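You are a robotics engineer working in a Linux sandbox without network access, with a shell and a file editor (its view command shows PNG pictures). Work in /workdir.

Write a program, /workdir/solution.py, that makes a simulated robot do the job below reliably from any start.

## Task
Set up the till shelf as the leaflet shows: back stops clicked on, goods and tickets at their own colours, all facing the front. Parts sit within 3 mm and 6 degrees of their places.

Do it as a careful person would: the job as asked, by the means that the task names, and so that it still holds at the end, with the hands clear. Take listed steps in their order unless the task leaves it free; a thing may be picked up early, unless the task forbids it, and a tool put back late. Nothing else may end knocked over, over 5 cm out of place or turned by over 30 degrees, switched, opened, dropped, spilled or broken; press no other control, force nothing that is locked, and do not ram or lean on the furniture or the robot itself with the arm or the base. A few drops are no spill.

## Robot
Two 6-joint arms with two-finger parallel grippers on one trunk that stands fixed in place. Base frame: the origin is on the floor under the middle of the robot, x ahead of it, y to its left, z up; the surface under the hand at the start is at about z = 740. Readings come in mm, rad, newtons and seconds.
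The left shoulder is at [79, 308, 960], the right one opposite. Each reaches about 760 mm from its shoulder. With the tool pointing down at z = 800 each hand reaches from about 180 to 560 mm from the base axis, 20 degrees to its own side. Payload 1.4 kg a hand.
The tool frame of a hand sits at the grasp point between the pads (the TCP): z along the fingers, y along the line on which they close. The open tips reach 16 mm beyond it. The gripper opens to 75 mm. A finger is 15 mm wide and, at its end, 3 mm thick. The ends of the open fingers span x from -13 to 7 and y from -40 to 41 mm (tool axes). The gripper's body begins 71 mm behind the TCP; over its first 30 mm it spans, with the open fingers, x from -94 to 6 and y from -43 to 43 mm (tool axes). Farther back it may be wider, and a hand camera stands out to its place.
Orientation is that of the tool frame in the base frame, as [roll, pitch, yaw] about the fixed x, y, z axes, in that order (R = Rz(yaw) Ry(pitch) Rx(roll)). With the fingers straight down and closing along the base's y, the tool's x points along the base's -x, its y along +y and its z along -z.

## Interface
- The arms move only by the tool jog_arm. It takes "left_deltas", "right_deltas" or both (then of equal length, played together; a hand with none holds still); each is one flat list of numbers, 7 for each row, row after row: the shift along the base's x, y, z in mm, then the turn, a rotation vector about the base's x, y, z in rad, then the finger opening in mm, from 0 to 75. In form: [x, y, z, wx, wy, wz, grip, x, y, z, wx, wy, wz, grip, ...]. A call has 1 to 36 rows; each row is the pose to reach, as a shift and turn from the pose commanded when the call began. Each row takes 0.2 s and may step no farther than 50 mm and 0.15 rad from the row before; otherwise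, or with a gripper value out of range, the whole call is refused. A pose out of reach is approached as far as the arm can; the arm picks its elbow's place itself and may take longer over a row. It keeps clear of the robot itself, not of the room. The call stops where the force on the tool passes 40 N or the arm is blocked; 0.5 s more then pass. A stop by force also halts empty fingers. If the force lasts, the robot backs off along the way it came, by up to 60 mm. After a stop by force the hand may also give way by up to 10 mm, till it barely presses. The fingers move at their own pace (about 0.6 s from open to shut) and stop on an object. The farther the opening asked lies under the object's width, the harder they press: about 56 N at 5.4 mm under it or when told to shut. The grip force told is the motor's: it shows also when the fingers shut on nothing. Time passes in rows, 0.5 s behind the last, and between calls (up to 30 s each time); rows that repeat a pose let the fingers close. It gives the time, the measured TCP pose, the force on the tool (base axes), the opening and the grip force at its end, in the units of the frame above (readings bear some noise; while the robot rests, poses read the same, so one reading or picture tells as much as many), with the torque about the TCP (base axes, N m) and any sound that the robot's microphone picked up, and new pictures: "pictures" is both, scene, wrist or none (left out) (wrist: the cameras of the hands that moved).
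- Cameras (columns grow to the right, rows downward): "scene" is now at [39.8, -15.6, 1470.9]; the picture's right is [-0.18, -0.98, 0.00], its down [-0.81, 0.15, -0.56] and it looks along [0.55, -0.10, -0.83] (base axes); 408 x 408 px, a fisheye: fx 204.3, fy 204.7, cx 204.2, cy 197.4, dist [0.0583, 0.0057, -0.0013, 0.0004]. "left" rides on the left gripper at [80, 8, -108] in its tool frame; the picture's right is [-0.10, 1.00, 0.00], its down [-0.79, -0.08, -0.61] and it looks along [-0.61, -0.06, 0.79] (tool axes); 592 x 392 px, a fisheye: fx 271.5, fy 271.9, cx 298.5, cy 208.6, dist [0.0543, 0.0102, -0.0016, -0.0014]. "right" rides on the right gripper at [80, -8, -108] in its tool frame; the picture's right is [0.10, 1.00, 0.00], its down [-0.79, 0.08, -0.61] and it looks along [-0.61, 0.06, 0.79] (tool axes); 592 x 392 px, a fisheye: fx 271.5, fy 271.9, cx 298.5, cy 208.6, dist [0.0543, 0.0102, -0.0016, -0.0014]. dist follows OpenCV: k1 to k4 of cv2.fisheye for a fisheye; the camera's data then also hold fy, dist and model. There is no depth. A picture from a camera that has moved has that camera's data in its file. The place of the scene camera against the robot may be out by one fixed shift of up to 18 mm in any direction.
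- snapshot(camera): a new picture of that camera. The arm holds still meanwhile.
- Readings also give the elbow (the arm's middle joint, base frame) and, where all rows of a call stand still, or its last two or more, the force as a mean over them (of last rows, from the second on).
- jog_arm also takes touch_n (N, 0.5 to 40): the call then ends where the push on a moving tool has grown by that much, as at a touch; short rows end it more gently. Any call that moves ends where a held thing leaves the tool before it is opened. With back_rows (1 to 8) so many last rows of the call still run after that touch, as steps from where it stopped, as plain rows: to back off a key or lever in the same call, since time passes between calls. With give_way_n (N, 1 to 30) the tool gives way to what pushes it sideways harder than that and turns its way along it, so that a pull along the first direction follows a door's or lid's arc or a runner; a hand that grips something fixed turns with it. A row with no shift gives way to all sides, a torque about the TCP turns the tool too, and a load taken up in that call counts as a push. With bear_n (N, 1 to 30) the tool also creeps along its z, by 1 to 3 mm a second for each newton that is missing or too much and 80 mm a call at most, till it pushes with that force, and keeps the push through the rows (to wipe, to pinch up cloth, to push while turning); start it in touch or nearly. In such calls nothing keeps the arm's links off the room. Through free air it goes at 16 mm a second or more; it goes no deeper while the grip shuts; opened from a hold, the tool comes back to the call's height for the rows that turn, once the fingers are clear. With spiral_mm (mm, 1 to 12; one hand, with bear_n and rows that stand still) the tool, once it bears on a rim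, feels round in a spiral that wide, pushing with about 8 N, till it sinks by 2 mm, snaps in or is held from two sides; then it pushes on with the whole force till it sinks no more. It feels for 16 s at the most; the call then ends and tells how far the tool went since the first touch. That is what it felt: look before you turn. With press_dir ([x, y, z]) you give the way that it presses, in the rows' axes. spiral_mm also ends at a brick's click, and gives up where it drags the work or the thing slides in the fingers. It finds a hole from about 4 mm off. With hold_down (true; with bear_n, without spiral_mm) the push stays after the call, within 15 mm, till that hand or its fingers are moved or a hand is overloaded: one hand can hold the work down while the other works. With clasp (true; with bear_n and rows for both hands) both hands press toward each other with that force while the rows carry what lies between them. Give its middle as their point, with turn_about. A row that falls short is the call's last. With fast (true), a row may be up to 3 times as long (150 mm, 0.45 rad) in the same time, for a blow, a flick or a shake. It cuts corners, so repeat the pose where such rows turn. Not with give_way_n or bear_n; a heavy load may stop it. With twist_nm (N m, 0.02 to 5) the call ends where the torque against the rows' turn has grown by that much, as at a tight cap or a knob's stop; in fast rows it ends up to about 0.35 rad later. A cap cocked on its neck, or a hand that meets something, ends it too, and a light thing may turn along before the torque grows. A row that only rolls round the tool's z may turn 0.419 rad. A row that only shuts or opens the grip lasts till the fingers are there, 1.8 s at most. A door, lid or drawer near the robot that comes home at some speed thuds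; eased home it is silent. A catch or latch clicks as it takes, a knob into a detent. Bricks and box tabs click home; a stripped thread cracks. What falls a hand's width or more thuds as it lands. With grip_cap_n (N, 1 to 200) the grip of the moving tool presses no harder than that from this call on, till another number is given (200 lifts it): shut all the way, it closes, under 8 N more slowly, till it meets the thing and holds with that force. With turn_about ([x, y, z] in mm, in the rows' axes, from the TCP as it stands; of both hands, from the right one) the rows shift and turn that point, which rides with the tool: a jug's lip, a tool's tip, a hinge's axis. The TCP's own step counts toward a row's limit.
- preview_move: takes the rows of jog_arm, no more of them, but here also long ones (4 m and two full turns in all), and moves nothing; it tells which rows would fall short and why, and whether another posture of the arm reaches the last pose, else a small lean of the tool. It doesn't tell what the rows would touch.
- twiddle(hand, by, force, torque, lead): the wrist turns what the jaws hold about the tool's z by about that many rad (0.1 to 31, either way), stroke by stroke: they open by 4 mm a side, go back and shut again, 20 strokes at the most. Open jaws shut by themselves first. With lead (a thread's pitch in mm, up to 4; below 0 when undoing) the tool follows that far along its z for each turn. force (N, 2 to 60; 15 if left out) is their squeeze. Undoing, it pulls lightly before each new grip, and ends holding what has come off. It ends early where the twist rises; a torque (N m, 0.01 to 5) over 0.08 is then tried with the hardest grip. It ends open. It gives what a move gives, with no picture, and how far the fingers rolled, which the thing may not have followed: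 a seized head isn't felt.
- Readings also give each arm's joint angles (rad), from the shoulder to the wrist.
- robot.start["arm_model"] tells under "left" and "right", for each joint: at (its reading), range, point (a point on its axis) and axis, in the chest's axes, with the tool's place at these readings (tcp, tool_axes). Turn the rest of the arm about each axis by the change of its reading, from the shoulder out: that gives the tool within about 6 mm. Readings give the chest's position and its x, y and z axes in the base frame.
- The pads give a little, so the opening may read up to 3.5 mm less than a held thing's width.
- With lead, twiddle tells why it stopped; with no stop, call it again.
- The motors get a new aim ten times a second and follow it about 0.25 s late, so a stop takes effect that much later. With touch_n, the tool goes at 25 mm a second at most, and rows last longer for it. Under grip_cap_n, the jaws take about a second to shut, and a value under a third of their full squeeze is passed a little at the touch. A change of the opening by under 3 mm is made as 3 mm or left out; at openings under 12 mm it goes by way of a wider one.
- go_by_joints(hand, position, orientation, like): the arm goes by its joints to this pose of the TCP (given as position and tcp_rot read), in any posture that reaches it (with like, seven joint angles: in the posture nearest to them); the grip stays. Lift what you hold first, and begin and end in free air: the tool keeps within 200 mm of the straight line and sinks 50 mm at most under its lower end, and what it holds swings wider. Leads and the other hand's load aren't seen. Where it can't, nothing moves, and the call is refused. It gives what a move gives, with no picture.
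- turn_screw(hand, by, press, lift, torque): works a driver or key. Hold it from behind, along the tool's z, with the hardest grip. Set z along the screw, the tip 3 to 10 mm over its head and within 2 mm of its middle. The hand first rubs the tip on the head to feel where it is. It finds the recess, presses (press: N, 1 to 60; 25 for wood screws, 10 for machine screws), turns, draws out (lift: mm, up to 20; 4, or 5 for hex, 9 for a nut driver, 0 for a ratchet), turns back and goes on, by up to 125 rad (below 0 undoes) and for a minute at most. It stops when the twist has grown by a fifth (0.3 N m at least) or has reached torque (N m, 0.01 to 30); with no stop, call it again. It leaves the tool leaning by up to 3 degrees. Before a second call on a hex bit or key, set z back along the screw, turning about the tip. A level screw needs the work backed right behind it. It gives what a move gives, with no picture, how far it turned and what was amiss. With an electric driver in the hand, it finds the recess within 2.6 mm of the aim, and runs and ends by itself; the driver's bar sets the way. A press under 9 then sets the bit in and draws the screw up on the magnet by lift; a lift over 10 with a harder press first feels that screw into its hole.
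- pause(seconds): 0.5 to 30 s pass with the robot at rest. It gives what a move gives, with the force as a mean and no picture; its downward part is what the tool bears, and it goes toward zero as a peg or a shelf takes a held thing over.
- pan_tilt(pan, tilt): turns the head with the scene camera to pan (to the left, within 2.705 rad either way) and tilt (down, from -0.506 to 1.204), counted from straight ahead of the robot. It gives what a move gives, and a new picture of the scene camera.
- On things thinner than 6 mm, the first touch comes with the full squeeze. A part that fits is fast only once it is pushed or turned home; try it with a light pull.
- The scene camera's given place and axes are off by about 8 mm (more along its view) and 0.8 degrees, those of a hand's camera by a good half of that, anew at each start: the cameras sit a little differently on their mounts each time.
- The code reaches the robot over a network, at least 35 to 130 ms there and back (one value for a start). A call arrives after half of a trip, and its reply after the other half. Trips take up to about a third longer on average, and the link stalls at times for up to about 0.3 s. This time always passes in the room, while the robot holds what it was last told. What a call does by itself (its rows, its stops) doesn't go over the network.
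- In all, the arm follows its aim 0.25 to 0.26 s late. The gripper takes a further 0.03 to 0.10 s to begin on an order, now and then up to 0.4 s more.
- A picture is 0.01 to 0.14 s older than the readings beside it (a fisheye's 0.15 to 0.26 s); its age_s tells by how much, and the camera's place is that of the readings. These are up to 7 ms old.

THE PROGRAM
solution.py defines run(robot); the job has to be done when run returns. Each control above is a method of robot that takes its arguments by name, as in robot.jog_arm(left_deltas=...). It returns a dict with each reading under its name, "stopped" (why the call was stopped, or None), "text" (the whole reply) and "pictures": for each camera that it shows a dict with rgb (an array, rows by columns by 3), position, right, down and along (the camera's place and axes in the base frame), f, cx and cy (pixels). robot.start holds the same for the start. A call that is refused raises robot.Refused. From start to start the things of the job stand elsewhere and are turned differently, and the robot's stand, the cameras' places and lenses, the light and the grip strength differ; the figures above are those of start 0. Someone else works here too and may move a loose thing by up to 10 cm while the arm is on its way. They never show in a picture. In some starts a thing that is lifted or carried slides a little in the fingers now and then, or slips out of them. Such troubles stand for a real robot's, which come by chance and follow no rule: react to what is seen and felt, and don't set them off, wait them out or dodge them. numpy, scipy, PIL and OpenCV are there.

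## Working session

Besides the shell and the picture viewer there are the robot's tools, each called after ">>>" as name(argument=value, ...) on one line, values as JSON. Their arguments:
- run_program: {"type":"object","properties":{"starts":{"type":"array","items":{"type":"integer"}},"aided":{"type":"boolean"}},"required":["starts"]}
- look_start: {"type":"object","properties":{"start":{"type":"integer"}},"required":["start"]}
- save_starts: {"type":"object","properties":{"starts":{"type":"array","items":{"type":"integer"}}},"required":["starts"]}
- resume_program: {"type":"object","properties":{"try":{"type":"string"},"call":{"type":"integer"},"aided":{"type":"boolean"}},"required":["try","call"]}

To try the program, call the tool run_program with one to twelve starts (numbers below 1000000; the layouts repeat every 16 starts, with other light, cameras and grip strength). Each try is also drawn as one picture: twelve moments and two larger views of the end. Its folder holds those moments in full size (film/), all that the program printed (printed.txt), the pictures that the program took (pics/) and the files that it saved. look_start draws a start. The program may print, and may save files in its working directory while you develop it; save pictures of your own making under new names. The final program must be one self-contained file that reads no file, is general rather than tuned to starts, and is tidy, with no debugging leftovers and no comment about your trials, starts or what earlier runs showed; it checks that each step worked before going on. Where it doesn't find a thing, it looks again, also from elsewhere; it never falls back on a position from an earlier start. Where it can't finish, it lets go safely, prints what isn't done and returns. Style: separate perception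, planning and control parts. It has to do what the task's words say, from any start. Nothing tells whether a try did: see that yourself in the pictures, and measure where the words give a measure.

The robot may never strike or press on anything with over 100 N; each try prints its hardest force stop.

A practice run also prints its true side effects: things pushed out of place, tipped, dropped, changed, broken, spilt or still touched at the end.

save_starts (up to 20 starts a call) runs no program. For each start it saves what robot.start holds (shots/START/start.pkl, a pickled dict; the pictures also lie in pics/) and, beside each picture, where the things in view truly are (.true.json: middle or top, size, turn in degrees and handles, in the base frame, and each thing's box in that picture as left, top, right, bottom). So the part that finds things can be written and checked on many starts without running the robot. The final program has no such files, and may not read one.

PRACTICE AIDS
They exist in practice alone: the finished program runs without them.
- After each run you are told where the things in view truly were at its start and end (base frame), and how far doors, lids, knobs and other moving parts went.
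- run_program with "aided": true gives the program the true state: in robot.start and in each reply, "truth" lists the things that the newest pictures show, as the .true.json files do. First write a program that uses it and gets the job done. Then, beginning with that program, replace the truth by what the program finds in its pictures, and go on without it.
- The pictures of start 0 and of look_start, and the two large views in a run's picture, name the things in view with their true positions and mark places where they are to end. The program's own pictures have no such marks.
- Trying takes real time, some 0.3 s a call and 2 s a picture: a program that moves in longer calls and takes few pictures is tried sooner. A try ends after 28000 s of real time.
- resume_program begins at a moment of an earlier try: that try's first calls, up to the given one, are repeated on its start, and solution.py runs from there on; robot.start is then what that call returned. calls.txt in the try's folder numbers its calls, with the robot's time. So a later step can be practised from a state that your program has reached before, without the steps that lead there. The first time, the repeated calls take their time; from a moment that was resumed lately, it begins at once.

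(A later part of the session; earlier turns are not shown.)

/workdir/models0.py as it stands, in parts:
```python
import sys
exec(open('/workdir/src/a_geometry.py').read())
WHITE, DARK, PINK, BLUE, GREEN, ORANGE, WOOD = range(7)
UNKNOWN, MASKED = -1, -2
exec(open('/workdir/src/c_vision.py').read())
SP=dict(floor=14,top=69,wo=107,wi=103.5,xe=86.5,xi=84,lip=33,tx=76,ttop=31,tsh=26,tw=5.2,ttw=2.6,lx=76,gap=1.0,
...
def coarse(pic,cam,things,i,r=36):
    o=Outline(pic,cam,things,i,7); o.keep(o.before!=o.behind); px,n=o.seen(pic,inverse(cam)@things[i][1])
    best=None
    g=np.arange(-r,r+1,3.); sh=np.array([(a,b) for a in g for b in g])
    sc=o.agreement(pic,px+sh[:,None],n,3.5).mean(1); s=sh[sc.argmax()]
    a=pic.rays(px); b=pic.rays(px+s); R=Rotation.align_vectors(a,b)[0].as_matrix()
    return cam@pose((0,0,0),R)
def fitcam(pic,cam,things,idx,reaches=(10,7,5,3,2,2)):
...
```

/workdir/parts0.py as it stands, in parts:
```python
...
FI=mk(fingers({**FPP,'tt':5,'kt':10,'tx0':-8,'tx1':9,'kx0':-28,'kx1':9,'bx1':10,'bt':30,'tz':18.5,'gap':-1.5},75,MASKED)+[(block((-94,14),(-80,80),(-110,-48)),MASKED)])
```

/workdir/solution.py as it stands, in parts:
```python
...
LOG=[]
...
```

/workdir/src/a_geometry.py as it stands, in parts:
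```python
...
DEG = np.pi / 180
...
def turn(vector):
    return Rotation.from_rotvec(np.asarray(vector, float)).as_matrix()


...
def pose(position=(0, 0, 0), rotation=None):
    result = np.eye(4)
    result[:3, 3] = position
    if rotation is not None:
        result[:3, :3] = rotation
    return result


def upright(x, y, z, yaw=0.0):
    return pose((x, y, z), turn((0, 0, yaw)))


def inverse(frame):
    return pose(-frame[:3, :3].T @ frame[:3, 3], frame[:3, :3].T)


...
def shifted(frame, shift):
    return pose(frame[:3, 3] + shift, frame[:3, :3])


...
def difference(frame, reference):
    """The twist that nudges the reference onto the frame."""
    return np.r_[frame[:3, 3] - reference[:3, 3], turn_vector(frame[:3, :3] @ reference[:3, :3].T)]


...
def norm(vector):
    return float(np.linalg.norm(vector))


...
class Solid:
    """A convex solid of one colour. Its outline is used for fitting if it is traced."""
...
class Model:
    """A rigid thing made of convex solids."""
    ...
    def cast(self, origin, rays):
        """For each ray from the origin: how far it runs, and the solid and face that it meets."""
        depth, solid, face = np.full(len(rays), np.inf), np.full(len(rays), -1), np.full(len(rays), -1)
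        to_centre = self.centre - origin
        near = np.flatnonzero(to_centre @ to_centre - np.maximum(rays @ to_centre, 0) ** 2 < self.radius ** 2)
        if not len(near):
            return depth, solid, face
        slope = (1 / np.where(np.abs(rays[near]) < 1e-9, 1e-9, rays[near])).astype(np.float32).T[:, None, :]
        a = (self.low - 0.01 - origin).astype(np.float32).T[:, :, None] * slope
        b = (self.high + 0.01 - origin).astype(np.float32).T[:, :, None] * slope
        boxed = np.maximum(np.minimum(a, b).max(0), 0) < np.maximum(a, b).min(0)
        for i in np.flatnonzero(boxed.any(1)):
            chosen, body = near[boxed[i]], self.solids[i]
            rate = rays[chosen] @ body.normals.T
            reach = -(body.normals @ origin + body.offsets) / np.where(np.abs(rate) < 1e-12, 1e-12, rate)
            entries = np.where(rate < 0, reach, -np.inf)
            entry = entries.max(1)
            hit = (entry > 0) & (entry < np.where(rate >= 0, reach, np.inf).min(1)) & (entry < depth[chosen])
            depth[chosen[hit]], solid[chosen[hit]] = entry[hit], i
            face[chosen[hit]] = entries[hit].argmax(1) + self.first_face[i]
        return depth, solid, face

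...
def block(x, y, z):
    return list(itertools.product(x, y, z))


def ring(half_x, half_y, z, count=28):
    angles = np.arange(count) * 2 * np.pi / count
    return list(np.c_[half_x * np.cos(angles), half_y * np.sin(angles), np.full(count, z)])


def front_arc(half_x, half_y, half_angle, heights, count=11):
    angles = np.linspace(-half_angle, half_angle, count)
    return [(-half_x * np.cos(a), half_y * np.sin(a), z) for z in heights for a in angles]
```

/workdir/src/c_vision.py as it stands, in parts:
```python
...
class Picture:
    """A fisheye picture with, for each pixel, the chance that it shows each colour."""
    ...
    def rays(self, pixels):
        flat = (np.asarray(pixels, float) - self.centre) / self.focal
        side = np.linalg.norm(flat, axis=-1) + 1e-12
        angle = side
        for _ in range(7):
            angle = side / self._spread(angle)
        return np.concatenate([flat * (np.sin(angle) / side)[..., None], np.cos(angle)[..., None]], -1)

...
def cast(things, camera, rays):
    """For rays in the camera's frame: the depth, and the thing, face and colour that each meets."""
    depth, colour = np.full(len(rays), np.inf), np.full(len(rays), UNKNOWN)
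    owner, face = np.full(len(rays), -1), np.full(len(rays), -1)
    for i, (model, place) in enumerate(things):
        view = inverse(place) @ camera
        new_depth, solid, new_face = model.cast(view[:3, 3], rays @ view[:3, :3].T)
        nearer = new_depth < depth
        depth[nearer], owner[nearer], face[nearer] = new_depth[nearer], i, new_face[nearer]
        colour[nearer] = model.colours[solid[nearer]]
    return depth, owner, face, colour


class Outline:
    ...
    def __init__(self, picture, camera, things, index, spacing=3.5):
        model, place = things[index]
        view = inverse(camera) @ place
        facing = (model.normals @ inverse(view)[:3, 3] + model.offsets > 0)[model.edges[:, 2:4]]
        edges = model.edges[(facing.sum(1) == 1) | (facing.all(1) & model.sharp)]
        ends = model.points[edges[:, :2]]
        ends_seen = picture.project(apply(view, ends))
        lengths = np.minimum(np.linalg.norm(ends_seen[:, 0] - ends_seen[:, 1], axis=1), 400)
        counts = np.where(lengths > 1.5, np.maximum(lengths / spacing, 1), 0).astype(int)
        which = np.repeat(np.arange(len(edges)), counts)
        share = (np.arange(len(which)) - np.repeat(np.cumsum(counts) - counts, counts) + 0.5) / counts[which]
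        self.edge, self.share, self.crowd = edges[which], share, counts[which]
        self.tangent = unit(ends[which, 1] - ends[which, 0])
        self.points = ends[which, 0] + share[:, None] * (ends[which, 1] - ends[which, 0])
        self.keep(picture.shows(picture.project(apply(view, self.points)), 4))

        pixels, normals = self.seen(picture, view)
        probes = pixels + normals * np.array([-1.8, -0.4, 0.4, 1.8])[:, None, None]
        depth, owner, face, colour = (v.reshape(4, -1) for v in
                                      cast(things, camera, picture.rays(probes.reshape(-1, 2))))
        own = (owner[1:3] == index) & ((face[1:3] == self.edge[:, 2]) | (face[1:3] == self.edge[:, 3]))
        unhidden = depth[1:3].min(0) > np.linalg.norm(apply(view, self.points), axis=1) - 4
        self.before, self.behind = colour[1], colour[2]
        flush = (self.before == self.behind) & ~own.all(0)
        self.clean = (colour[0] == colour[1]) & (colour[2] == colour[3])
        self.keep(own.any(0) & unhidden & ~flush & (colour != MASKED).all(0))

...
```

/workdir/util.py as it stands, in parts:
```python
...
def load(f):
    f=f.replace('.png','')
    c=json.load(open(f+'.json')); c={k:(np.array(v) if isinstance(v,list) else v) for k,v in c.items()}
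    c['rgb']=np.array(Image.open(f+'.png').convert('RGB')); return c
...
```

```bash
cd /workdir; python - <<'E'
import pickle
P,_=pickle.load(open('tmp/shelf2.pkl','rb')); print({k:round(float(v),2) for k,v in P.items()})
P,_=pickle.load(open('tmp/fing.pkl','rb')); print({k:round(float(v),2) for k,v in P.items()})
E
cat > src/b_models.py <<'E'
# ======================================================================================
# Models of the things. Each has its origin under its middle and its front toward -x.
# ======================================================================================

WHITE, DARK, PINK, BLUE, GREEN, ORANGE, WOOD = range(7)
UNKNOWN, MASKED = -1, -2
COLOUR_NAMES = {PINK: 'pink', BLUE: 'blue', GREEN: 'green'}

DESK_Z = 740.0
FLOOR_Z = 23.8
COMB_X, COMB_TOP_Z = 74.8, 37.7
LIP_X, LIP_TOP_Z = 84.4, 41.9
WALL_Y, WALL_TOP_Z = 103.3, 68.8
POCKET_X, POCKET_FLOOR_Z, POCKET_TOP_Z = -92.3, 8.0, 19.9
PEG_HEIGHT = 10.0
LANE_Y = {PINK: 76.9, BLUE: 7.0, GREEN: -69.9}
PEG_X = {PINK: 41.8, BLUE: 13.8, GREEN: 17.7}
DIVIDER_Y = (49.0, -35.0)
RACK_Z = 8.0
DIVIDER_RACK_Y = (157.0, 203.0)
TICKET_RACK_X, TICKET_RACK_Y = (-75.0, -15.0, 45.0), 275.0
STOP_FRONT_X, STOP_SOCKET_X = -11.5, 1.3


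def shelf_model():
    solids = [Solid(block((-86.7, 86.7), (-106.6, 106.6), (2.3, FLOOR_Z)), WHITE),
              Solid(block((-97.9, -86.7), (-106.6, 106.6), (2.3, POCKET_FLOOR_Z)), ORANGE)]
    for side in (-1, 1):
        comb = (side * COMB_X, side * LIP_X)
        solids += [Solid(block((-86.7, 86.7), (side * WALL_Y, side * 106.6), (FLOOR_Z, WALL_TOP_Z)), WHITE),
                   Solid(block((side * LIP_X, side * 86.7), (-WALL_Y, WALL_Y), (FLOOR_Z, LIP_TOP_Z)), WHITE)]
        solids += [Solid(block(comb, (y - 5.15, y + 5.15), (FLOOR_Z, 33.5))
                         + block(comb, (y - 3.4, y + 3.4), (COMB_TOP_Z,)), WHITE) for y in 14.0 * np.arange(-7, 8)]
    for colour, stripe in ((PINK, (49.5, 102.3)), (BLUE, (-33.2, 46.9)), (GREEN, (-102.3, -35.8))):
        x, y = PEG_X[colour], LANE_Y[colour]
        solids += [Solid(block((-COMB_X, COMB_X), stripe, (FLOOR_Z - 1, FLOOR_Z + 0.1)), colour),
                   Solid(block((x - 6, x + 6), (y - 6, y + 6), (FLOOR_Z, FLOOR_Z + PEG_HEIGHT)), DARK)]
        for side in (-1, 1):
            outer, length = POCKET_X + side * 5.6, (y - 28, y + 28)
            solids += [Solid(block((outer, POCKET_X + side * 2.0), length, (POCKET_FLOOR_Z, 15.3))
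                             + block((outer, POCKET_X + side * 3.5), length, (POCKET_TOP_Z,)), ORANGE),
                       Solid(block((POCKET_X - 3.5, POCKET_X + 3.5), (y + side * 25.4, y + side * 28),
                                   (POCKET_FLOOR_Z, POCKET_TOP_Z - 0.05)), ORANGE)]
    return Model(solids)


def racks_model():
    """The two wooden racks beside the shelf, in the shelf's frame."""
    shapes = [block((-95, 95), (141, 219), (0, RACK_Z)), block((-95, 58), (242, 308), (0, RACK_Z))]
    shapes += [block((-89.5, 89.5), (y - 7, y + 7), (RACK_Z, 28)) for y in DIVIDER_RACK_Y]
    shapes += [block((x - 7, x + 7), (244, 306), (RACK_Z, 21)) for x in TICKET_RACK_X]
    return Model([Solid(shape, WOOD, traced=False) for shape in shapes])


def ticket_model(colour):
    return Model([Solid(block((-1.5, 1.5), (-24, 24), (0, 42)), colour),
                  Solid(block((-1.6, 0), (-21.5, 21.5), (12.8, 29.2)), WHITE)])


def bottle_model(colour, body, neck, cap, label):
    """Body and neck are (half depth, half width, top), the cap (radius, top), the label its two heights."""
    return Model([Solid(ring(*body[:2], 0) + ring(*body) + ring(*neck), colour),
                  Solid(ring(cap[0], cap[0], neck[2]) + ring(cap[0], *cap), WHITE),
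                  Solid(front_arc(body[0] + 0.3, body[1] + 0.3, 55.2 * DEG, label), WHITE)])


def finger_shapes(opening, padding=0.0):
    """The two fingers in the tool's frame, each as a tip and a root."""
    shapes = []
    for side in (-1, 1):
        tip, kink, root = (block((x0 - padding, x1 + padding),
                                 (side * (opening / 2 - padding), side * (opening / 2 + thick + padding)), (z,))
                           for x0, x1, thick, z in ((-5.4, 6.8, 2.74, 16 + padding), (-25.5, 6.8, 7.43, -10.8),
                                                    (-56.7, 7.3, 26.6, -58)))
        root[1 - 0] = (root[1][0], side * (opening / 2 + 12 + padding), -58)
        shapes += [tip + kink, kink + root]
    return shapes


SHELF, RACKS = shelf_model(), racks_model()
DIVIDER = Model([Solid(block((-83, 83), (-1.5, 1.5), (0, 28.5)) + block((-65.3, 65.3), (-1.5, 1.5), (55,)), DARK)])
BACK_STOP = Model([Solid(block((STOP_FRONT_X, -8.6), (-19.9, 19.9), (0, 68)), ORANGE),
                   Solid(block((-8.6, 11.2), (-10, 10), (0, 29.7)), ORANGE),
                   Solid(block((-8.6, 10.6), (-1.3, 1.3), (29.7,)) + block((-8.6,), (-1.3, 1.3), (51.4,)), ORANGE)])
GOODS = {
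    PINK: bottle_model(PINK, (24.9, 24.9, 82.3), (13.9, 13.9, 98.2), (14.05, 121.5), (17.5, 68.2)),
    BLUE: Model([Solid(block((-17.9, 17.9), (-38.4, 38.4), (0, 91.6)), BLUE),
                 Solid(block((16.3, 17.9), (-24.9, 24.9), (91.6, 117.7)), BLUE),
                 Solid(block((-18, -17), (-31, 31), (18.1, 64.4)), WHITE)]),
    GREEN: bottle_model(GREEN, (18.6, 31.1, 85.9), (11.7, 15.6, 102.3), (11.95, 125.5), (15.3, 72.1)),
}
TICKETS = {colour: ticket_model(colour) for colour in LANE_Y}
E
cat > src/d_kinematics.py <<'E'
# ======================================================================================
# Planning: the arms' kinematics
# ======================================================================================

SIGN = {'left': 1, 'right': -1}
UPPER_ARM, FOREARM, FOREARM_RISE, WRIST_LINK = 264.0, 245.0, 60.0, 74.0
TOOL_ON_WRIST = np.array([44.0, 0.0, 166.3])
TOOL_AXES = np.array([[0.0, 0.0, 1.0], [0.0, 1.0, 0.0], [-1.0, 0.0, 0.0]])
JOINT_RANGE = np.array([[-2.5, 2.5], [-1.536, 2.059], [0.035, 3.054], [-1.536, 1.536], [-1.536, 1.536],
                        [-2.059, 2.059]])


def tool_axes(yaw=0.0, tilt=0.0):
    """Fingers down and closing along y, then tilted forward, then turned about the vertical."""
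    return turn((0, 0, yaw)) @ turn((0, np.pi / 2 - tilt, 0)) @ TOOL_AXES


def shoulder(side):
    return np.array([60.0, 300.0 * SIGN[side], 960.0])


def linkage(side, joints):
    """The tool's pose, and a point and the axis of each joint."""
    base = turn((0, 0, joints[0]))
    upper, fore, link = (base @ turn((0, angle - np.pi / 2, 0)) for angle in np.cumsum(joints[1:4]))
    hand = link @ turn((0, 0, joints[4])) @ turn((joints[5], 0, 0)) @ TOOL_AXES
    points = np.cumsum([shoulder(side), 20 * base[:, 0], UPPER_ARM * upper[:, 0],
                        fore @ (FOREARM, 0, FOREARM_RISE), WRIST_LINK * link[:, 0], np.zeros(3)], 0)
    axes = np.array([base[:, 2], base[:, 1], base[:, 1], base[:, 1], link[:, 2], hand[:, 2]])
    return pose(points[5] + hand @ TOOL_ON_WRIST, hand), points, axes


def tool_at(side, joints):
    return linkage(side, joints)[0]


def jacobian(side, joints, point=None):
    """The twist at a point (the tool's if none) for each rad of each joint."""
    tool, points, axes = linkage(side, joints)
    return np.c_[np.cross(axes, (tool[:3, 3] if point is None else point) - points), axes].T


def joints_for(side, tool):
    """The joint angles for a pose of the tool, and how many mm the arm could still stretch."""
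    wrist = tool[:3, 3] - tool[:3, :3] @ TOOL_ON_WRIST - shoulder(side)
    yaw = np.arctan2(wrist[1], wrist[0])
    x_axis, _, z_axis = tool[:3, :3].T @ turn((0, 0, yaw))
    pitch = np.arctan2(-z_axis[2], z_axis[0])
    out = np.hypot(wrist[0], wrist[1]) - 20 - WRIST_LINK * np.cos(pitch)
    up = wrist[2] + WRIST_LINK * np.sin(pitch)
    forearm, span = np.hypot(FOREARM, FOREARM_RISE), max(np.hypot(out, up), 1.0)
    at_elbow, at_shoulder = np.arccos(np.clip(
        [(UPPER_ARM ** 2 + forearm ** 2 - span ** 2) / (2 * UPPER_ARM * forearm),
         (UPPER_ARM ** 2 + span ** 2 - forearm ** 2) / (2 * UPPER_ARM * span)], -1, 1))
    lift = np.pi / 2 - np.arctan2(up, out) - at_shoulder
    elbow = np.pi - at_elbow + np.arctan2(FOREARM_RISE, FOREARM)
    under = -np.array([np.sin(pitch), 0, np.cos(pitch)])
    roll = np.arctan2(np.cross(under, x_axis) @ z_axis, under @ x_axis)
    joints = [yaw, lift, elbow, pitch - lift - elbow + np.pi / 2, np.arcsin(np.clip(z_axis[1], -1, 1)), roll]
    return np.array(joints), UPPER_ARM + forearm - span


def read_joints(side, reply):
    angles, sign = np.delete(reply[side + '_joint angles'], 2), SIGN[side]
    return (angles - [0, 0, 0, 0, np.pi / 2, 0]) * [-sign, 1, 1, 1, sign, -sign]


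def read_tool(side, reply):
    return pose(reply[side + '_position'], Rotation.from_euler('xyz', reply[side + '_tcp_rot']).as_matrix())
E
python - <<'E'
import re
s=open('src/c_vision.py').read()
s=s.replace('''the depth, and the thing, face and colour that each meets."""''','''the depth, and the thing, solid and colour that each meets."""''')
s=s.replace("owner, face = np.full(len(rays), -1), np.full(len(rays), -1)","owner, solid = np.full(len(rays), -1), np.full(len(rays), -1)")
s=s.replace("new_depth, solid, new_face = model.cast(","new_depth, new_solid = model.cast(")
s=s.replace("depth[nearer], owner[nearer], face[nearer] = new_depth[nearer], i, new_face[nearer]","depth[nearer], owner[nearer], solid[nearer] = new_depth[nearer], i, new_solid[nearer]")
s=s.replace("model.colours[solid[nearer]]","model.colours[new_solid[nearer]]").replace("return depth, owner, face, colour","return depth, owner, solid, colour")
s=s.replace("depth, owner, face, colour = (v","depth, owner, solid, colour = (v").replace("((face[1:3] == self.edge[:, 2]) | (face[1:3] == self.edge[:, 3]))","(solid[1:3] == self.edge[:, 4])")
s=s.replace("                              cast(things, camera, picture.rays(probes","                               cast(things, camera, picture.rays(probes")
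open('src/c_vision.py','w').write(s)
s=open('src/a_geometry.py').read()
s=s.replace("how far it runs, and the solid and face that it meets","how far it runs, and the solid that it meets")
s=s.replace("depth, solid, face = np.full(len(rays), np.inf), np.full(len(rays), -1), np.full(len(rays), -1)","depth, solid = np.full(len(rays), np.inf), np.full(len(rays), -1)")
s=s.replace("return depth, solid, face","return depth, solid")
s=s.replace("""            entries = np.where(rate < 0, reach, -np.inf)
            entry = entries.max(1)
""","""            entry = np.where(rate < 0, reach, -np.inf).max(1)
""").replace("            face[chosen[hit]] = entries[hit].argmax(1) + self.first_face[i]\n","")
open('src/a_geometry.py','w').write(s)
s=open('src/b_models.py').read()
s=s.replace("root[1 - 0] =","root[1] =")
open('src/b_models.py','w').write(s)
E
cat > build.py <<'E'
import glob,sys
def source(extra=(),only=None):
    fs=[f for f in sorted(glob.glob('/workdir/src/*.py')) if only is None or f.split('/')[-1][0] in only]
    return '\n\n\n'.join(open(f).read().strip('\n') for f in fs+list(extra))+'\n'
if __name__=='__main__':
    a=sys.argv[1:]; only=None
    if a and a[0].startswith('-'): only=a.pop(0)[1:]
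    open('/workdir/solution.py','w').write(source(a,only))
E
cat > exp1.py <<'E'
import pickle
def run(robot):
    side='right'; LOG=[]
    T=pose((470,-60,900),tool_axes(10*DEG,28*DEG))
    r=robot.go_by_joints(hand=side,position=list(T[:3,3]),orientation=list(Rotation.from_matrix(T[:3,:3]).as_euler('xyz')))
    print(r['text'][-200:]); q0=joints_for(side,T)[0]; cur=[T]
    def go(q,hold,pic=None,tag=None):
        N=tool_at(side,q); d=difference(N,cur[0]); n=int(max(1,np.ceil(norm(d[:3])/40),np.ceil(norm(d[3:])/.12)))
        rows=[x for i in list(range(1,n+1))+[n]*hold for x in list(d*i/n)+[75]]
        r=robot.jog_arm(right_deltas=[float(x) for x in rows],**({'pictures':pic} if pic else {})); cur[0]=N
        if r['stopped']: print('stop',r['stopped'])
        LOG.append(dict(tag=tag,q=q,pic=bool(pic),r={k:v for k,v in r.items() if k!='pictures'}))
    go(q0,3,'wrist','start')
    for j in range(6):
        sc=.4 if j==0 else 1
        for a in (30,60,80,70,50,30,10,-10,-30,-50,-70,-60,-30,-10,10,30,0):
            go(q0+np.eye(6)[j]*a*sc/1000,3,'wrist',('stair',j,a*sc))
    for step in (40,4,4,4,2,2,-40,-40,-4,-4):
        q0=q0+np.array([.3,1,-1,1,1,1])*step/1000; go(q0,0,None,('settle',step))
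        for t in (.5,.5,3):
            r=robot.pause(seconds=t); LOG.append(dict(tag=('pause',t),q=q0,pic=False,r={k:v for k,v in r.items() if k!='pictures'}))
    pickle.dump(LOG,open('log.pkl','wb'))
E
python build.py -abcd exp1.py; python - <<'E'
exec(open('/workdir/solution.py').read())
L=pickle.load(open('/workdir/runs/005_start0/log.pkl','rb'))
for r in (L[3],L[15],L[30],L[80]):
  for s in SIGN:
    q=read_joints(s,r); T=read_tool(s,r); print(np.round(difference(tool_at(s,q),T),3),np.round(joints_for(s,T)[0]-q,4))
print(tool_axes(0,.3))
E
```

```text
{'floor': 21.56, 'top': 66.82, 'wo': 107.15, 'wi': 103.57, 'xe': 87.07, 'xi': 84.72, 'lip': 39.78, 'tx': 75.12, 'ttop': 35.55, 'tsh': 31.25, 'tw': 5.15, 'ttw': 3.43, 'lx': 75.09, 'gap': 1.28, 'px0': 42.0, 'px1': 13.88, 'px2': 17.79, 'pw': 5.98, 'ph': 9.57, 'ph2': 9.37, 'pc': 0.5, 'rail': 98.29, 'rz': 5.75, 'ry': 107.23, 'pkx0': 87.12, 'pkx1': 98.37, 'pkz': 17.65, 'pkw': 28.17, 'si': 1.98, 'so': 4.13, 'sx': 91.29, 'pks': 12.9, 'pkiw': 25.47, 'py0': 77.12, 'py1': 6.94, 'py2': -70.26, 'pitch': 14.06, 'b0': 104.0, 'b1': 48.41, 'b2': -34.65, 'ky0': 77.26, 'ky1': 7.03, 'ky2': -70.19, 'pt': 5.89}
{'tz': 16.0, 'tx0': -5.41, 'tx1': 6.8, 'tt': 2.74, 'kz': -10.78, 'kx0': -25.53, 'kx1': 6.82, 'kt': 7.43, 'bz': -58.0, 'bx0': -56.7, 'bx1': 7.28, 'bt': 26.56, 'bt0': 12.0, 'gap': 0.0}
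[-0.005  0.174  0.255  0.001 -0.001 -0.   ] [ 0.0002  0.0011 -0.0003  0.0002 -0.0013 -0.0002]
[ 0.346  0.256 -0.049  0.002 -0.001  0.   ] [ 0.0002 -0.0002  0.0003  0.0015 -0.0008  0.0006]
[-0.325  0.251 -0.244  0.001  0.001  0.   ] [-0.0001  0.0002 -0.001  -0.0004 -0.0002  0.    ]
[ 0.071 -0.036  0.143  0.002  0.     0.001] [ 0.0011 -0.0006  0.0009 -0.0011 -0.0025  0.0018]
[ 0.096 -0.221  0.507  0.    -0.001 -0.001] [ 0.0007  0.0006  0.0012 -0.001   0.0001 -0.0005]
[-0.198 -0.049 -0.016 -0.     0.    -0.001] [-0.0003  0.0001 -0.0001 -0.0009  0.0006 -0.0007]
[ 0.394  0.3    0.423  0.    -0.001  0.002] [-0.0006 -0.0006  0.0022 -0.0009 -0.0009  0.0013]
[-0.144  0.362  0.155  0.    -0.001  0.001] [-0.0008  0.0008 -0.001   0.0013  0.0002  0.0003]
[[-0.95533649  0.          0.29552021]
 [ 0.          1.          0.        ]
 [-0.29552021  0.         -0.95533649]]
```

>>> run_program(starts=[0])

```text
start 0: the program ran to its end; ended at 217 s after 144 calls; force stops 0; side effects: none; picture: runs/006_start0/film.png
truly, at the start (base frame, mm): shelf divider middle [540.0, 153.0, 775.0], turned -90.0 degrees; shelf divider middle [540.0, 107.0, 775.0], turned -90.0 degrees; bubble mix bottle middle [539.0, -269.0, 801.0], turned -85.0 degrees; bubble mix bottle middle [639.0, -370.0, 801.0], turned -102.0 degrees; pink price ticket middle [585.0, 225.0, 769.0], turned -90.0 degrees; cotton bud box middle [637.0, -256.0, 799.0], turned -115.0 degrees; cotton bud box middle [435.0, -390.0, 799.0], turned -98.0 degrees; blue price ticket middle [465.0, 225.0, 769.0], turned -90.0 degrees; hand gel bottle middle [465.0, -243.0, 803.0], turned -109.0 degrees; hand gel bottle middle [540.0, -378.0, 803.0], turned -106.0 degrees; green price ticket middle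 [525.0, 225.0, 769.0], turned -90.0 degrees; back stop middle [443.0, 295.0, 774.0], turned -82.0 degrees; back stop middle [540.0, 312.0, 774.0], turned -81.0 degrees; back stop middle [727.0, 272.0, 774.0], turned -95.0 degrees; till shelf middle [534.0, -50.0, 774.0], turned -90.0 degrees
truly, at the end (base frame, mm): shelf divider middle [540.0, 153.0, 775.0], turned -90.0 degrees; shelf divider middle [540.0, 107.0, 775.0], turned -90.0 degrees; bubble mix bottle middle [539.0, -269.0, 801.0], turned -85.0 degrees; bubble mix bottle middle [639.0, -370.0, 801.0], turned -102.0 degrees; pink price ticket middle [585.0, 225.0, 769.0], turned -90.0 degrees; cotton bud box middle [637.0, -256.0, 799.0], turned -115.0 degrees; cotton bud box middle [435.0, -390.0, 799.0], turned -98.0 degrees; blue price ticket middle [465.0, 225.0, 769.0], turned -90.0 degrees; hand gel bottle middle [465.0, -243.0, 803.0], turned -109.0 degrees; hand gel bottle middle [540.0, -378.0, 803.0], turned -106.0 degrees; green price ticket middle [525.0, 225.0, 769.0], turned -90.0 degrees; back stop middle [443.0, 295.0, 774.0], turned -82.0 degrees; back stop middle [540.0, 312.0, 774.0], turned -81.0 degrees; back stop middle [727.0, 272.0, 774.0], turned -95.0 degrees; till shelf middle [534.0, -50.0, 774.0], turned -90.0 degrees; leaflet middle [843.0, -94.0, 873.0], turned -77.0 degrees
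.719, 1.712, 0.319]
right_elbow: [192.0, -214.9, 1186.0]
chest position: [-0.0, 0.1, 959.9]
chest axes: [[1.0, 0.0001, 0.0], [-0.0001, 1.0, -0.0001], [0.0, 0.0001, 1.0]]
head pan, tilt: [-0.18, 0.974]
```

```bash
cd /workdir; cat > tmp/t8.py <<'E'
import sys; sys.path.insert(0,'/workdir')
from parts0 import *; import glob
exec(open('src/b_models.py').read()); exec(open('src/d_kinematics.py').read())
np.set_printoptions(precision=1,suppress=True,linewidth=170)
L=pickle.load(open('runs/006_start0/log.pkl','rb'))
pics=sorted(f[:-4] for f in glob.glob('runs/006_start0/pics/*_right.png'))[1:]
k=0; corr=np.eye(4); out=[]
for e in L:
    r=e['r']; qm=(read_joints('right',r)+joints_for('right',read_tool('right',r))[0])/2
    J=jacobian('right',qm); tau=J.T@np.r_[np.array(r['right_contact_force'])/1000,r['right_wrist_torque']]
    e['qm']=qm; e['tau']=tau
    if e['pic']:
        pic=Picture(util.load(pics[k])); k+=1; cam=pic.reported@corr; th=lambda cam:[(SHELF,upright(540,-50,740)),(FI,cam@inverse(FCAM['right']))]
        if k==1: cam=coarse(pic,cam,th(cam),0); cam,_,_=fitcam(pic,cam,th(cam),[0])
        cam,_,n=fitcam(pic,cam,th(cam),[0],(6,4,2,1.5)); corr=inverse(pic.reported)@cam
        e['qt']=joints_for('right',cam@inverse(FCAM['right']))[0]; e['T']=cam@inverse(FCAM['right'])
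pickle.dump(L,open('tmp/e1.pkl','wb'))
E
time python tmp/t8.py; cat > tmp/t9.py <<'E'
import pickle, numpy as np
np.set_printoptions(precision=1,suppress=True,linewidth=170)
L=pickle.load(open('tmp/e1.pkl','rb')); q0=L[0]['q']
for j in range(6):
    S=[e for e in L if e['tag'][0]=='stair' and e['tag'][1]==j]
    print('J',j+1); 
    for nm,v in (('cmd',[e['q'][j]-q0[j] for e in S]),('cmd-mot',[e['q'][j]-e['qm'][j] for e in S]),('mot',[e['qm'][j]-q0[j] for e in S]),('true-mot',[e['qt'][j]-e['qm'][j] for e in S]),('tau/10',[e['tau'][j]/10 for e in S])):
        print('%9s'%nm,' '.join('%6.1f'%(1000*x) for x in v))
    x=np.array([e['q'][j]-e['qm'][j] for e in L]); y=np.array([e['tau'][j] for e in L]); c=np.polyfit(x,y,1); print('   K',c,np.std(y-np.polyval(c,x)).round(3))
for e in L[-40:]: print(e['tag'],(e['q']-e['qm'])*1000)
E
python tmp/t9.py
```

```text
J 1
      cmd   12.0   24.0   32.0   28.0   20.0   12.0    4.0   -4.0  -12.0  -20.0  -28.0  -24.0  -12.0   -4.0    4.0   12.0    0.0
  cmd-mot    3.5    6.7    7.5    3.7   -0.2   -6.4   -7.1   -7.1   -4.6   -6.9   -8.1   -4.2    2.8    6.5    7.9    7.0   -1.0
      mot    8.5   17.3   24.5   24.3   20.2   18.4   11.1    3.1   -7.4  -13.1  -19.9  -19.8  -14.8  -10.5   -3.9    5.0    1.0
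 true-mot   -0.5   -2.3   -2.5   -1.9    2.2    3.9    3.9    3.2    3.3    3.3    2.6    2.3   -3.1   -2.6   -3.2   -1.9    2.4
   tau/10   17.5  -17.4  -50.8   12.4    2.5   18.8   27.9   17.5   39.5   36.0   10.4   40.3  -43.9    2.4  -18.6   29.0  -13.6
   K [-25.9   0. ] 0.267
J 2
      cmd   30.0   60.0   80.0   70.0   50.0   30.0   10.0  -10.0  -30.0  -50.0  -70.0  -60.0  -30.0  -10.0   10.0   30.0    0.0
  cmd-mot   19.9   21.6   33.4   23.3    3.7  -15.5  -32.5  -25.4  -36.2  -23.7  -20.5  -11.4   17.3   26.2   22.4   22.7   -6.0
      mot   10.1   38.4   46.6   46.7   46.3   45.5   42.5   15.4    6.2  -26.3  -49.5  -48.6  -47.3  -36.2  -12.4    7.3    6.0
 true-mot  -27.3  -28.2  -27.5  -27.1  -26.2  -25.6  -25.6  -25.4  -26.0  -26.0  -26.3  -27.1  -28.4  -29.2  -28.7  -28.5  -27.5
   tau/10   33.4   -6.4  -21.2   34.1   63.7   36.9    1.1   30.9   72.6   33.1    3.9  -37.8   -8.8  -40.8    5.8    9.1   62.2
   K [7.  0.2] 0.397
J 3
      cmd   30.0   60.0   80.0   70.0   50.0   30.0   10.0  -10.0  -30.0  -50.0  -70.0  -60.0  -30.0  -10.0   10.0   30.0    0.0
  cmd-mot    4.9   10.2    5.3   -3.5  -21.9   -9.4  -15.9  -30.8  -18.9  -20.9  -15.6   -6.5    5.1    8.1    4.7    4.6  -24.3
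      mot   25.1   49.8   74.7   73.5   71.9   39.4   25.9   20.8  -11.1  -29.1  -54.4  -53.5  -35.1  -18.1    5.3   25.4   24.3
 true-mot   40.9   38.8   40.0   41.3   42.1   40.8   40.1   42.2   44.7   43.5   43.3   42.7   42.5   43.6   39.1   39.1   40.8
   tau/10  -74.3  -59.5 -130.0    7.8  125.7   49.7   26.4  100.1  163.9  123.3   68.5  -13.7 -102.3  -55.0  -81.2  -90.0  109.7
   K [-60.5  -0.2] 0.44
J 4
      cmd   30.0   60.0   80.0   70.0   50.0   30.0   10.0  -10.0  -30.0  -50.0  -70.0  -60.0  -30.0  -10.0   10.0   30.0    0.0
  cmd-mot   18.7   16.5   15.7    5.0  -10.2  -13.6  -20.2  -16.0  -24.9   -9.3  -13.1   -3.2   22.1   11.9   18.0   23.0   -7.4
      mot   11.3   43.5   64.3   65.0   60.2   43.6   30.2    6.0   -5.1  -40.7  -56.9  -56.8  -52.1  -21.9   -8.0    7.0    7.4
 true-mot  -38.7  -38.8  -38.0  -38.4  -38.2  -38.0  -37.1  -36.2  -36.2  -38.3  -35.4  -38.0  -39.0  -37.3  -37.3  -37.4  -37.8
   tau/10   34.0   57.2   72.9   79.5   49.2   64.4   70.1   52.8   73.3   15.9   25.0   36.2    7.2   50.5   29.9   10.7   56.8
   K [27.4  0.3] 0.485
J 5
      cmd   30.0   60.0   80.0   70.0   50.0   30.0   10.0  -10.0  -30.0  -50.0  -70.0  -60.0  -30.0  -10.0   10.0   30.0    0.0
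  cmd-mot   11.7   14.1    8.1    0.2  -17.3  -15.3  -17.6  -13.7  -16.2  -11.4  -16.8   -7.0   12.1   10.4    8.7    8.0  -11.3
      mot   18.3   45.9   71.9   69.8   67.3   45.3   27.6    3.7  -13.8  -38.6  -53.2  -53.0  -42.1  -20.4    1.3   22.0   11.3
 true-mot   12.8   10.8   11.7   13.2   15.9   16.1   15.9   15.9   16.5   16.6   16.0   16.8   13.7   12.9   12.0   11.6   16.6
   tau/10  -10.6    9.9   -0.9  -10.3    8.0    3.4   -7.7    1.9   10.5    1.9   -9.1   -0.8   -3.5  -11.9  -13.3    4.4    6.2
   K [-6. -0.] 0.098
J 6
      cmd   30.0   60.0   80.0   70.0   50.0   30.0   10.0  -10.0  -30.0  -50.0  -70.0  -60.0  -30.0  -10.0   10.0   30.0    0.0
  cmd-mot   12.9   15.5   17.2    6.5  -10.6  -20.2  -22.2  -19.0  -17.5  -17.3  -16.7   -7.1   15.1   15.5   15.3   15.2  -11.2
      mot   17.1   44.5   62.8   63.5   60.6   50.2   32.2    9.0  -12.5  -32.7  -53.3  -52.9  -45.1  -25.5   -5.3   14.8   11.2
 true-mot   -1.4   -1.5   -1.0   -1.9    1.2    1.5    1.0    1.9    1.6    2.5    1.0    0.7   -0.9   -0.8   -0.8   -1.4    2.1
   tau/10   -5.7   -0.8    3.1   -5.1   -3.4    6.4    3.6    9.2    6.4    4.4    8.0    0.0   -1.9   -7.2   -6.1   -6.1    0.3
   K [-5.1 -0. ] 0.05
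('settle', 40) [  7.4  22.1 -17.3  15.3  17.   17.8]
('pause', 0.5) [  5.4  21.6 -17.9   8.1  14.1  15.6]
('pause', 0.5) [  5.3  21.2 -16.3   7.9  14.2  15.5]
('pause', 3) [  3.8  20.3 -14.5   7.3  14.4  15. ]
('settle', 4) [  5.2  24.6 -18.1  10.5  14.5  11.6]
('pause', 0.5) [  5.   24.3 -17.8  10.3  14.6  10.4]
('pause', 0.5) [  5.3  23.4 -18.   10.9  13.6  10.8]
('pause', 3) [  4.7  23.7 -17.6  12.1  14.2  10.4]
('settle', 4) [  4.8  25.8 -21.   15.5  16.7  14.5]
('pause', 0.5) [  4.6  25.1 -18.8  13.   16.4  14.2]
('pause', 0.5) [  4.6  24.8 -18.3  12.9  16.4  14.2]
('pause', 3) [  4.1  24.  -17.8  13.9  16.9  13.9]
('settle', 4) [  5.3  27.4 -20.9  13.4   8.9  16.9]
('pause', 0.5) [  5.3  27.3 -20.8  13.2   6.7  16.4]
('pause', 0.5) [  5.2  27.5 -21.   13.7   7.   16.4]
('pause', 3) [  4.9  27.2 -19.7  13.1   7.1  16.1]
('settle', 2) [  4.6  29.1 -22.4  15.8   9.6  14.5]
('pause', 0.5) [  4.8  29.3 -22.7  16.3   9.   12.8]
('pause', 0.5) [  4.7  29.1 -22.5  16.2   9.   12.7]
('pause', 3) [  4.5  28.4 -20.8  15.7   9.1  12.6]
('settle', 2) [  5.   30.5 -22.8  17.7  11.2  14.4]
('pause', 0.5) [  4.9  30.3 -22.7  17.6  11.2  13.9]
('pause', 0.5) [  4.8  30.2 -22.5  17.5  11.2  13.8]
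('pause', 3) [  4.5  28.6 -20.5  17.1  11.4  13.5]
('settle', -40) [ -3.4  -9.6  13.  -15.8 -16.5 -21.4]
('pause', 0.5) [ -3.5  -9.8  12.2 -14.2 -13.9 -18.5]
('pause', 0.5) [ -3.4  -9.6  11.8 -14.1 -13.9 -18.5]
('pause', 3) [ -3.7  -9.1  11.5 -14.2 -12.8 -18.7]
('settle', -40) [-11.9 -35.1  16.8 -28.9 -16.1 -28.2]
('pause', 0.5) [-10.1 -30.5  15.9 -19.6 -10.7 -20.7]
('pause', 0.5) [-10.3 -31.2  17.1 -21.   -9.8 -21. ]
('pause', 3) [-10.  -30.   15.2 -19.8 -10.  -20.7]
('settle', -4) [ -7.9 -34.1  19.5 -25.1 -13.6 -22. ]
('pause', 0.5) [ -7.6 -34.   19.5 -25.2 -13.7 -20.8]
('pause', 0.5) [ -7.  -34.   19.6 -25.2 -13.8 -20.6]
('pause', 3) [ -6.5 -32.   17.9 -22.4 -13.9 -20.4]
('settle', -4) [ -7.7 -30.7  11.9 -11.4 -17.2 -14. ]
('pause', 0.5) [ -7.7 -31.5  13.5 -13.4 -13.9 -14.3]
('pause', 0.5) [ -6.6 -31.3  13.6 -13.7 -14.  -14.2]
('pause', 3) [ -6.3 -30.9  13.3 -13.6 -14.1 -13.9]
real	0m31.059s
user	0m30.748s
sys	0m0.366s
```

```bash
cd /workdir
cat > exp2.py <<'E'
import pickle
def run(robot):
    LOG=[]; rng=np.random.default_rng(0); cur={}; m={}
    def call(seq,tag,**kw):
        a={}
        for s in seq:
            a[s+'_deltas']=[float(x) for q in seq[s] for x in list(difference(tool_at(s,q),cur[s]))+[kw.get('g',75)]]
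        kw.pop('g',None)
        r=robot.jog_arm(**a,**kw)
        for s in seq:
            cur[s]=tool_at(s,seq[s][-1]); new=(read_joints(s,r)+joints_for(s,read_tool(s,r))[0])/2
            LOG.append(dict(tag=tag,side=s,seq=np.array(seq[s]),m0=m.get(s),m=new,F=r[s+'_contact_force'],T=r[s+'_wrist_torque'],stop=r['stopped'])); m[s]=new
        if r['stopped']: print('stop',r['stopped'])
    home={'right':pose((470,-60,930),tool_axes(10*DEG,28*DEG)),'left':pose((430,330,900),tool_axes(0,5*DEG))}
    for s,T in home.items():
        r=robot.go_by_joints(hand=s,position=list(T[:3,3]),orientation=list(Rotation.from_matrix(T[:3,:3]).as_euler('xyz'))); cur[s]=T; m[s]=read_joints(s,r)
    q0={s:joints_for(s,T)[0] for s,T in home.items()}
    W=np.array([8,33,21,23,17,21])/1000; B=np.array([0,0,-9,0,0,0])/1000
    call({s:[m[s]+B]*2 for s in home},'centre')
    for width in (1,2):
        for k in range(110):
            seq={}
            for s in home:
                sg=np.where(rng.random(6)<.5+(q0[s]-m[s])/.08,1,-1)
                A=sg*W*rng.uniform(.8,2.4 if width==1 else 1.8,6)*(rng.random(6)<.6)
                seq[s]=[m[s]+B+A]*width+[m[s]+B]*2
            call(seq,('pulse',width),fast=True)
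    s='left'
    for tilt in (5,40):
        T=pose((330+(tilt>10)*90,430,800),tool_axes(20*DEG,tilt*DEG))
        r=robot.go_by_joints(hand=s,position=list(T[:3,3]),orientation=list(Rotation.from_matrix(T[:3,:3]).as_euler('xyz'))); cur[s]=T
        for z in (790,780,770,760,750,740,730,720,710,700,720,740,760,790,830):
            call({s:[joints_for(s,shifted(T,(0,0,z-800)))[0]]*3},('press',tilt,z),g=0)
    pickle.dump(LOG,open('log.pkl','wb'))
E
python build.py -abcd exp2.py
```

```text
(no output)
```

>>> run_program(starts=[0])

```text
start 0: the program ran to its end; ended at 336 s after 255 calls; force stops 2, the hardest at 41 N; side effects: none; picture: runs/007_start0/film.png
truly, at the start (base frame, mm): shelf divider middle [540.0, 153.0, 775.0], turned -90.0 degrees; shelf divider middle [540.0, 107.0, 775.0], turned -90.0 degrees; bubble mix bottle middle [539.0, -269.0, 801.0], turned -85.0 degrees; bubble mix bottle middle [639.0, -370.0, 801.0], turned -102.0 degrees; pink price ticket middle [585.0, 225.0, 769.0], turned -90.0 degrees; cotton bud box middle [637.0, -256.0, 799.0], turned -115.0 degrees; cotton bud box middle [435.0, -390.0, 799.0], turned -98.0 degrees; blue price ticket middle [465.0, 225.0, 769.0], turned -90.0 degrees; hand gel bottle middle [465.0, -243.0, 803.0], turned -109.0 degrees; hand gel bottle middle [540.0, -378.0, 803.0], turned -106.0 degrees; green price ticket middle [525.0, 225.0, 769.0], turned -90.0 degrees; back stop middle [443.0, 295.0, 774.0], turned -82.0 degrees; back stop middle [540.0, 312.0, 774.0], turned -81.0 degrees; back stop middle [727.0, 272.0, 774.0], turned -95.0 degrees; till shelf middle [534.0, -50.0, 774.0], turned -90.0 degrees
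truly, at the end (base frame, mm): shelf divider middle [540.0, 153.0, 775.0], turned -90.0 degrees; shelf divider middle [540.0, 107.0, 775.0], turned -90.0 degrees; bubble mix bottle middle [539.0, -269.0, 801.0], turned -85.0 degrees; bubble mix bottle middle [639.0, -370.0, 801.0], turned -102.0 degrees; pink price ticket middle [585.0, 225.0, 769.0], turned -90.0 degrees; cotton bud box middle [637.0, -256.0, 799.0], turned -115.0 degrees; cotton bud box middle [435.0, -390.0, 799.0], turned -98.0 degrees; blue price ticket middle [465.0, 225.0, 769.0], turned -90.0 degrees; hand gel bottle middle [465.0, -243.0, 803.0], turned -109.0 degrees; hand gel bottle middle [540.0, -378.0, 803.0], turned -106.0 degrees; green price ticket middle [525.0, 225.0, 769.0], turned -90.0 degrees; back stop middle [443.0, 295.0, 774.0], turned -82.0 degrees; back stop middle [540.0, 312.0, 774.0], turned -81.0 degrees; back stop middle [727.0, 272.0, 774.0], turned -95.0 degrees; till shelf middle [534.0, -50.0, 774.0], turned -90.0 degrees; leaflet middle [843.0, -94.0, 873.0], turned -77.0 degrees
stop stopped in row 3 (left hand): the force on the tool passed its limit at 40 N (the readings are from after the stop); the commanded pose is now the measured one
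stop stopped in row 3 (left hand): the force on the tool passed its limit at 41 N (the readings are from after the stop); the commanded pose is now the measured one
```

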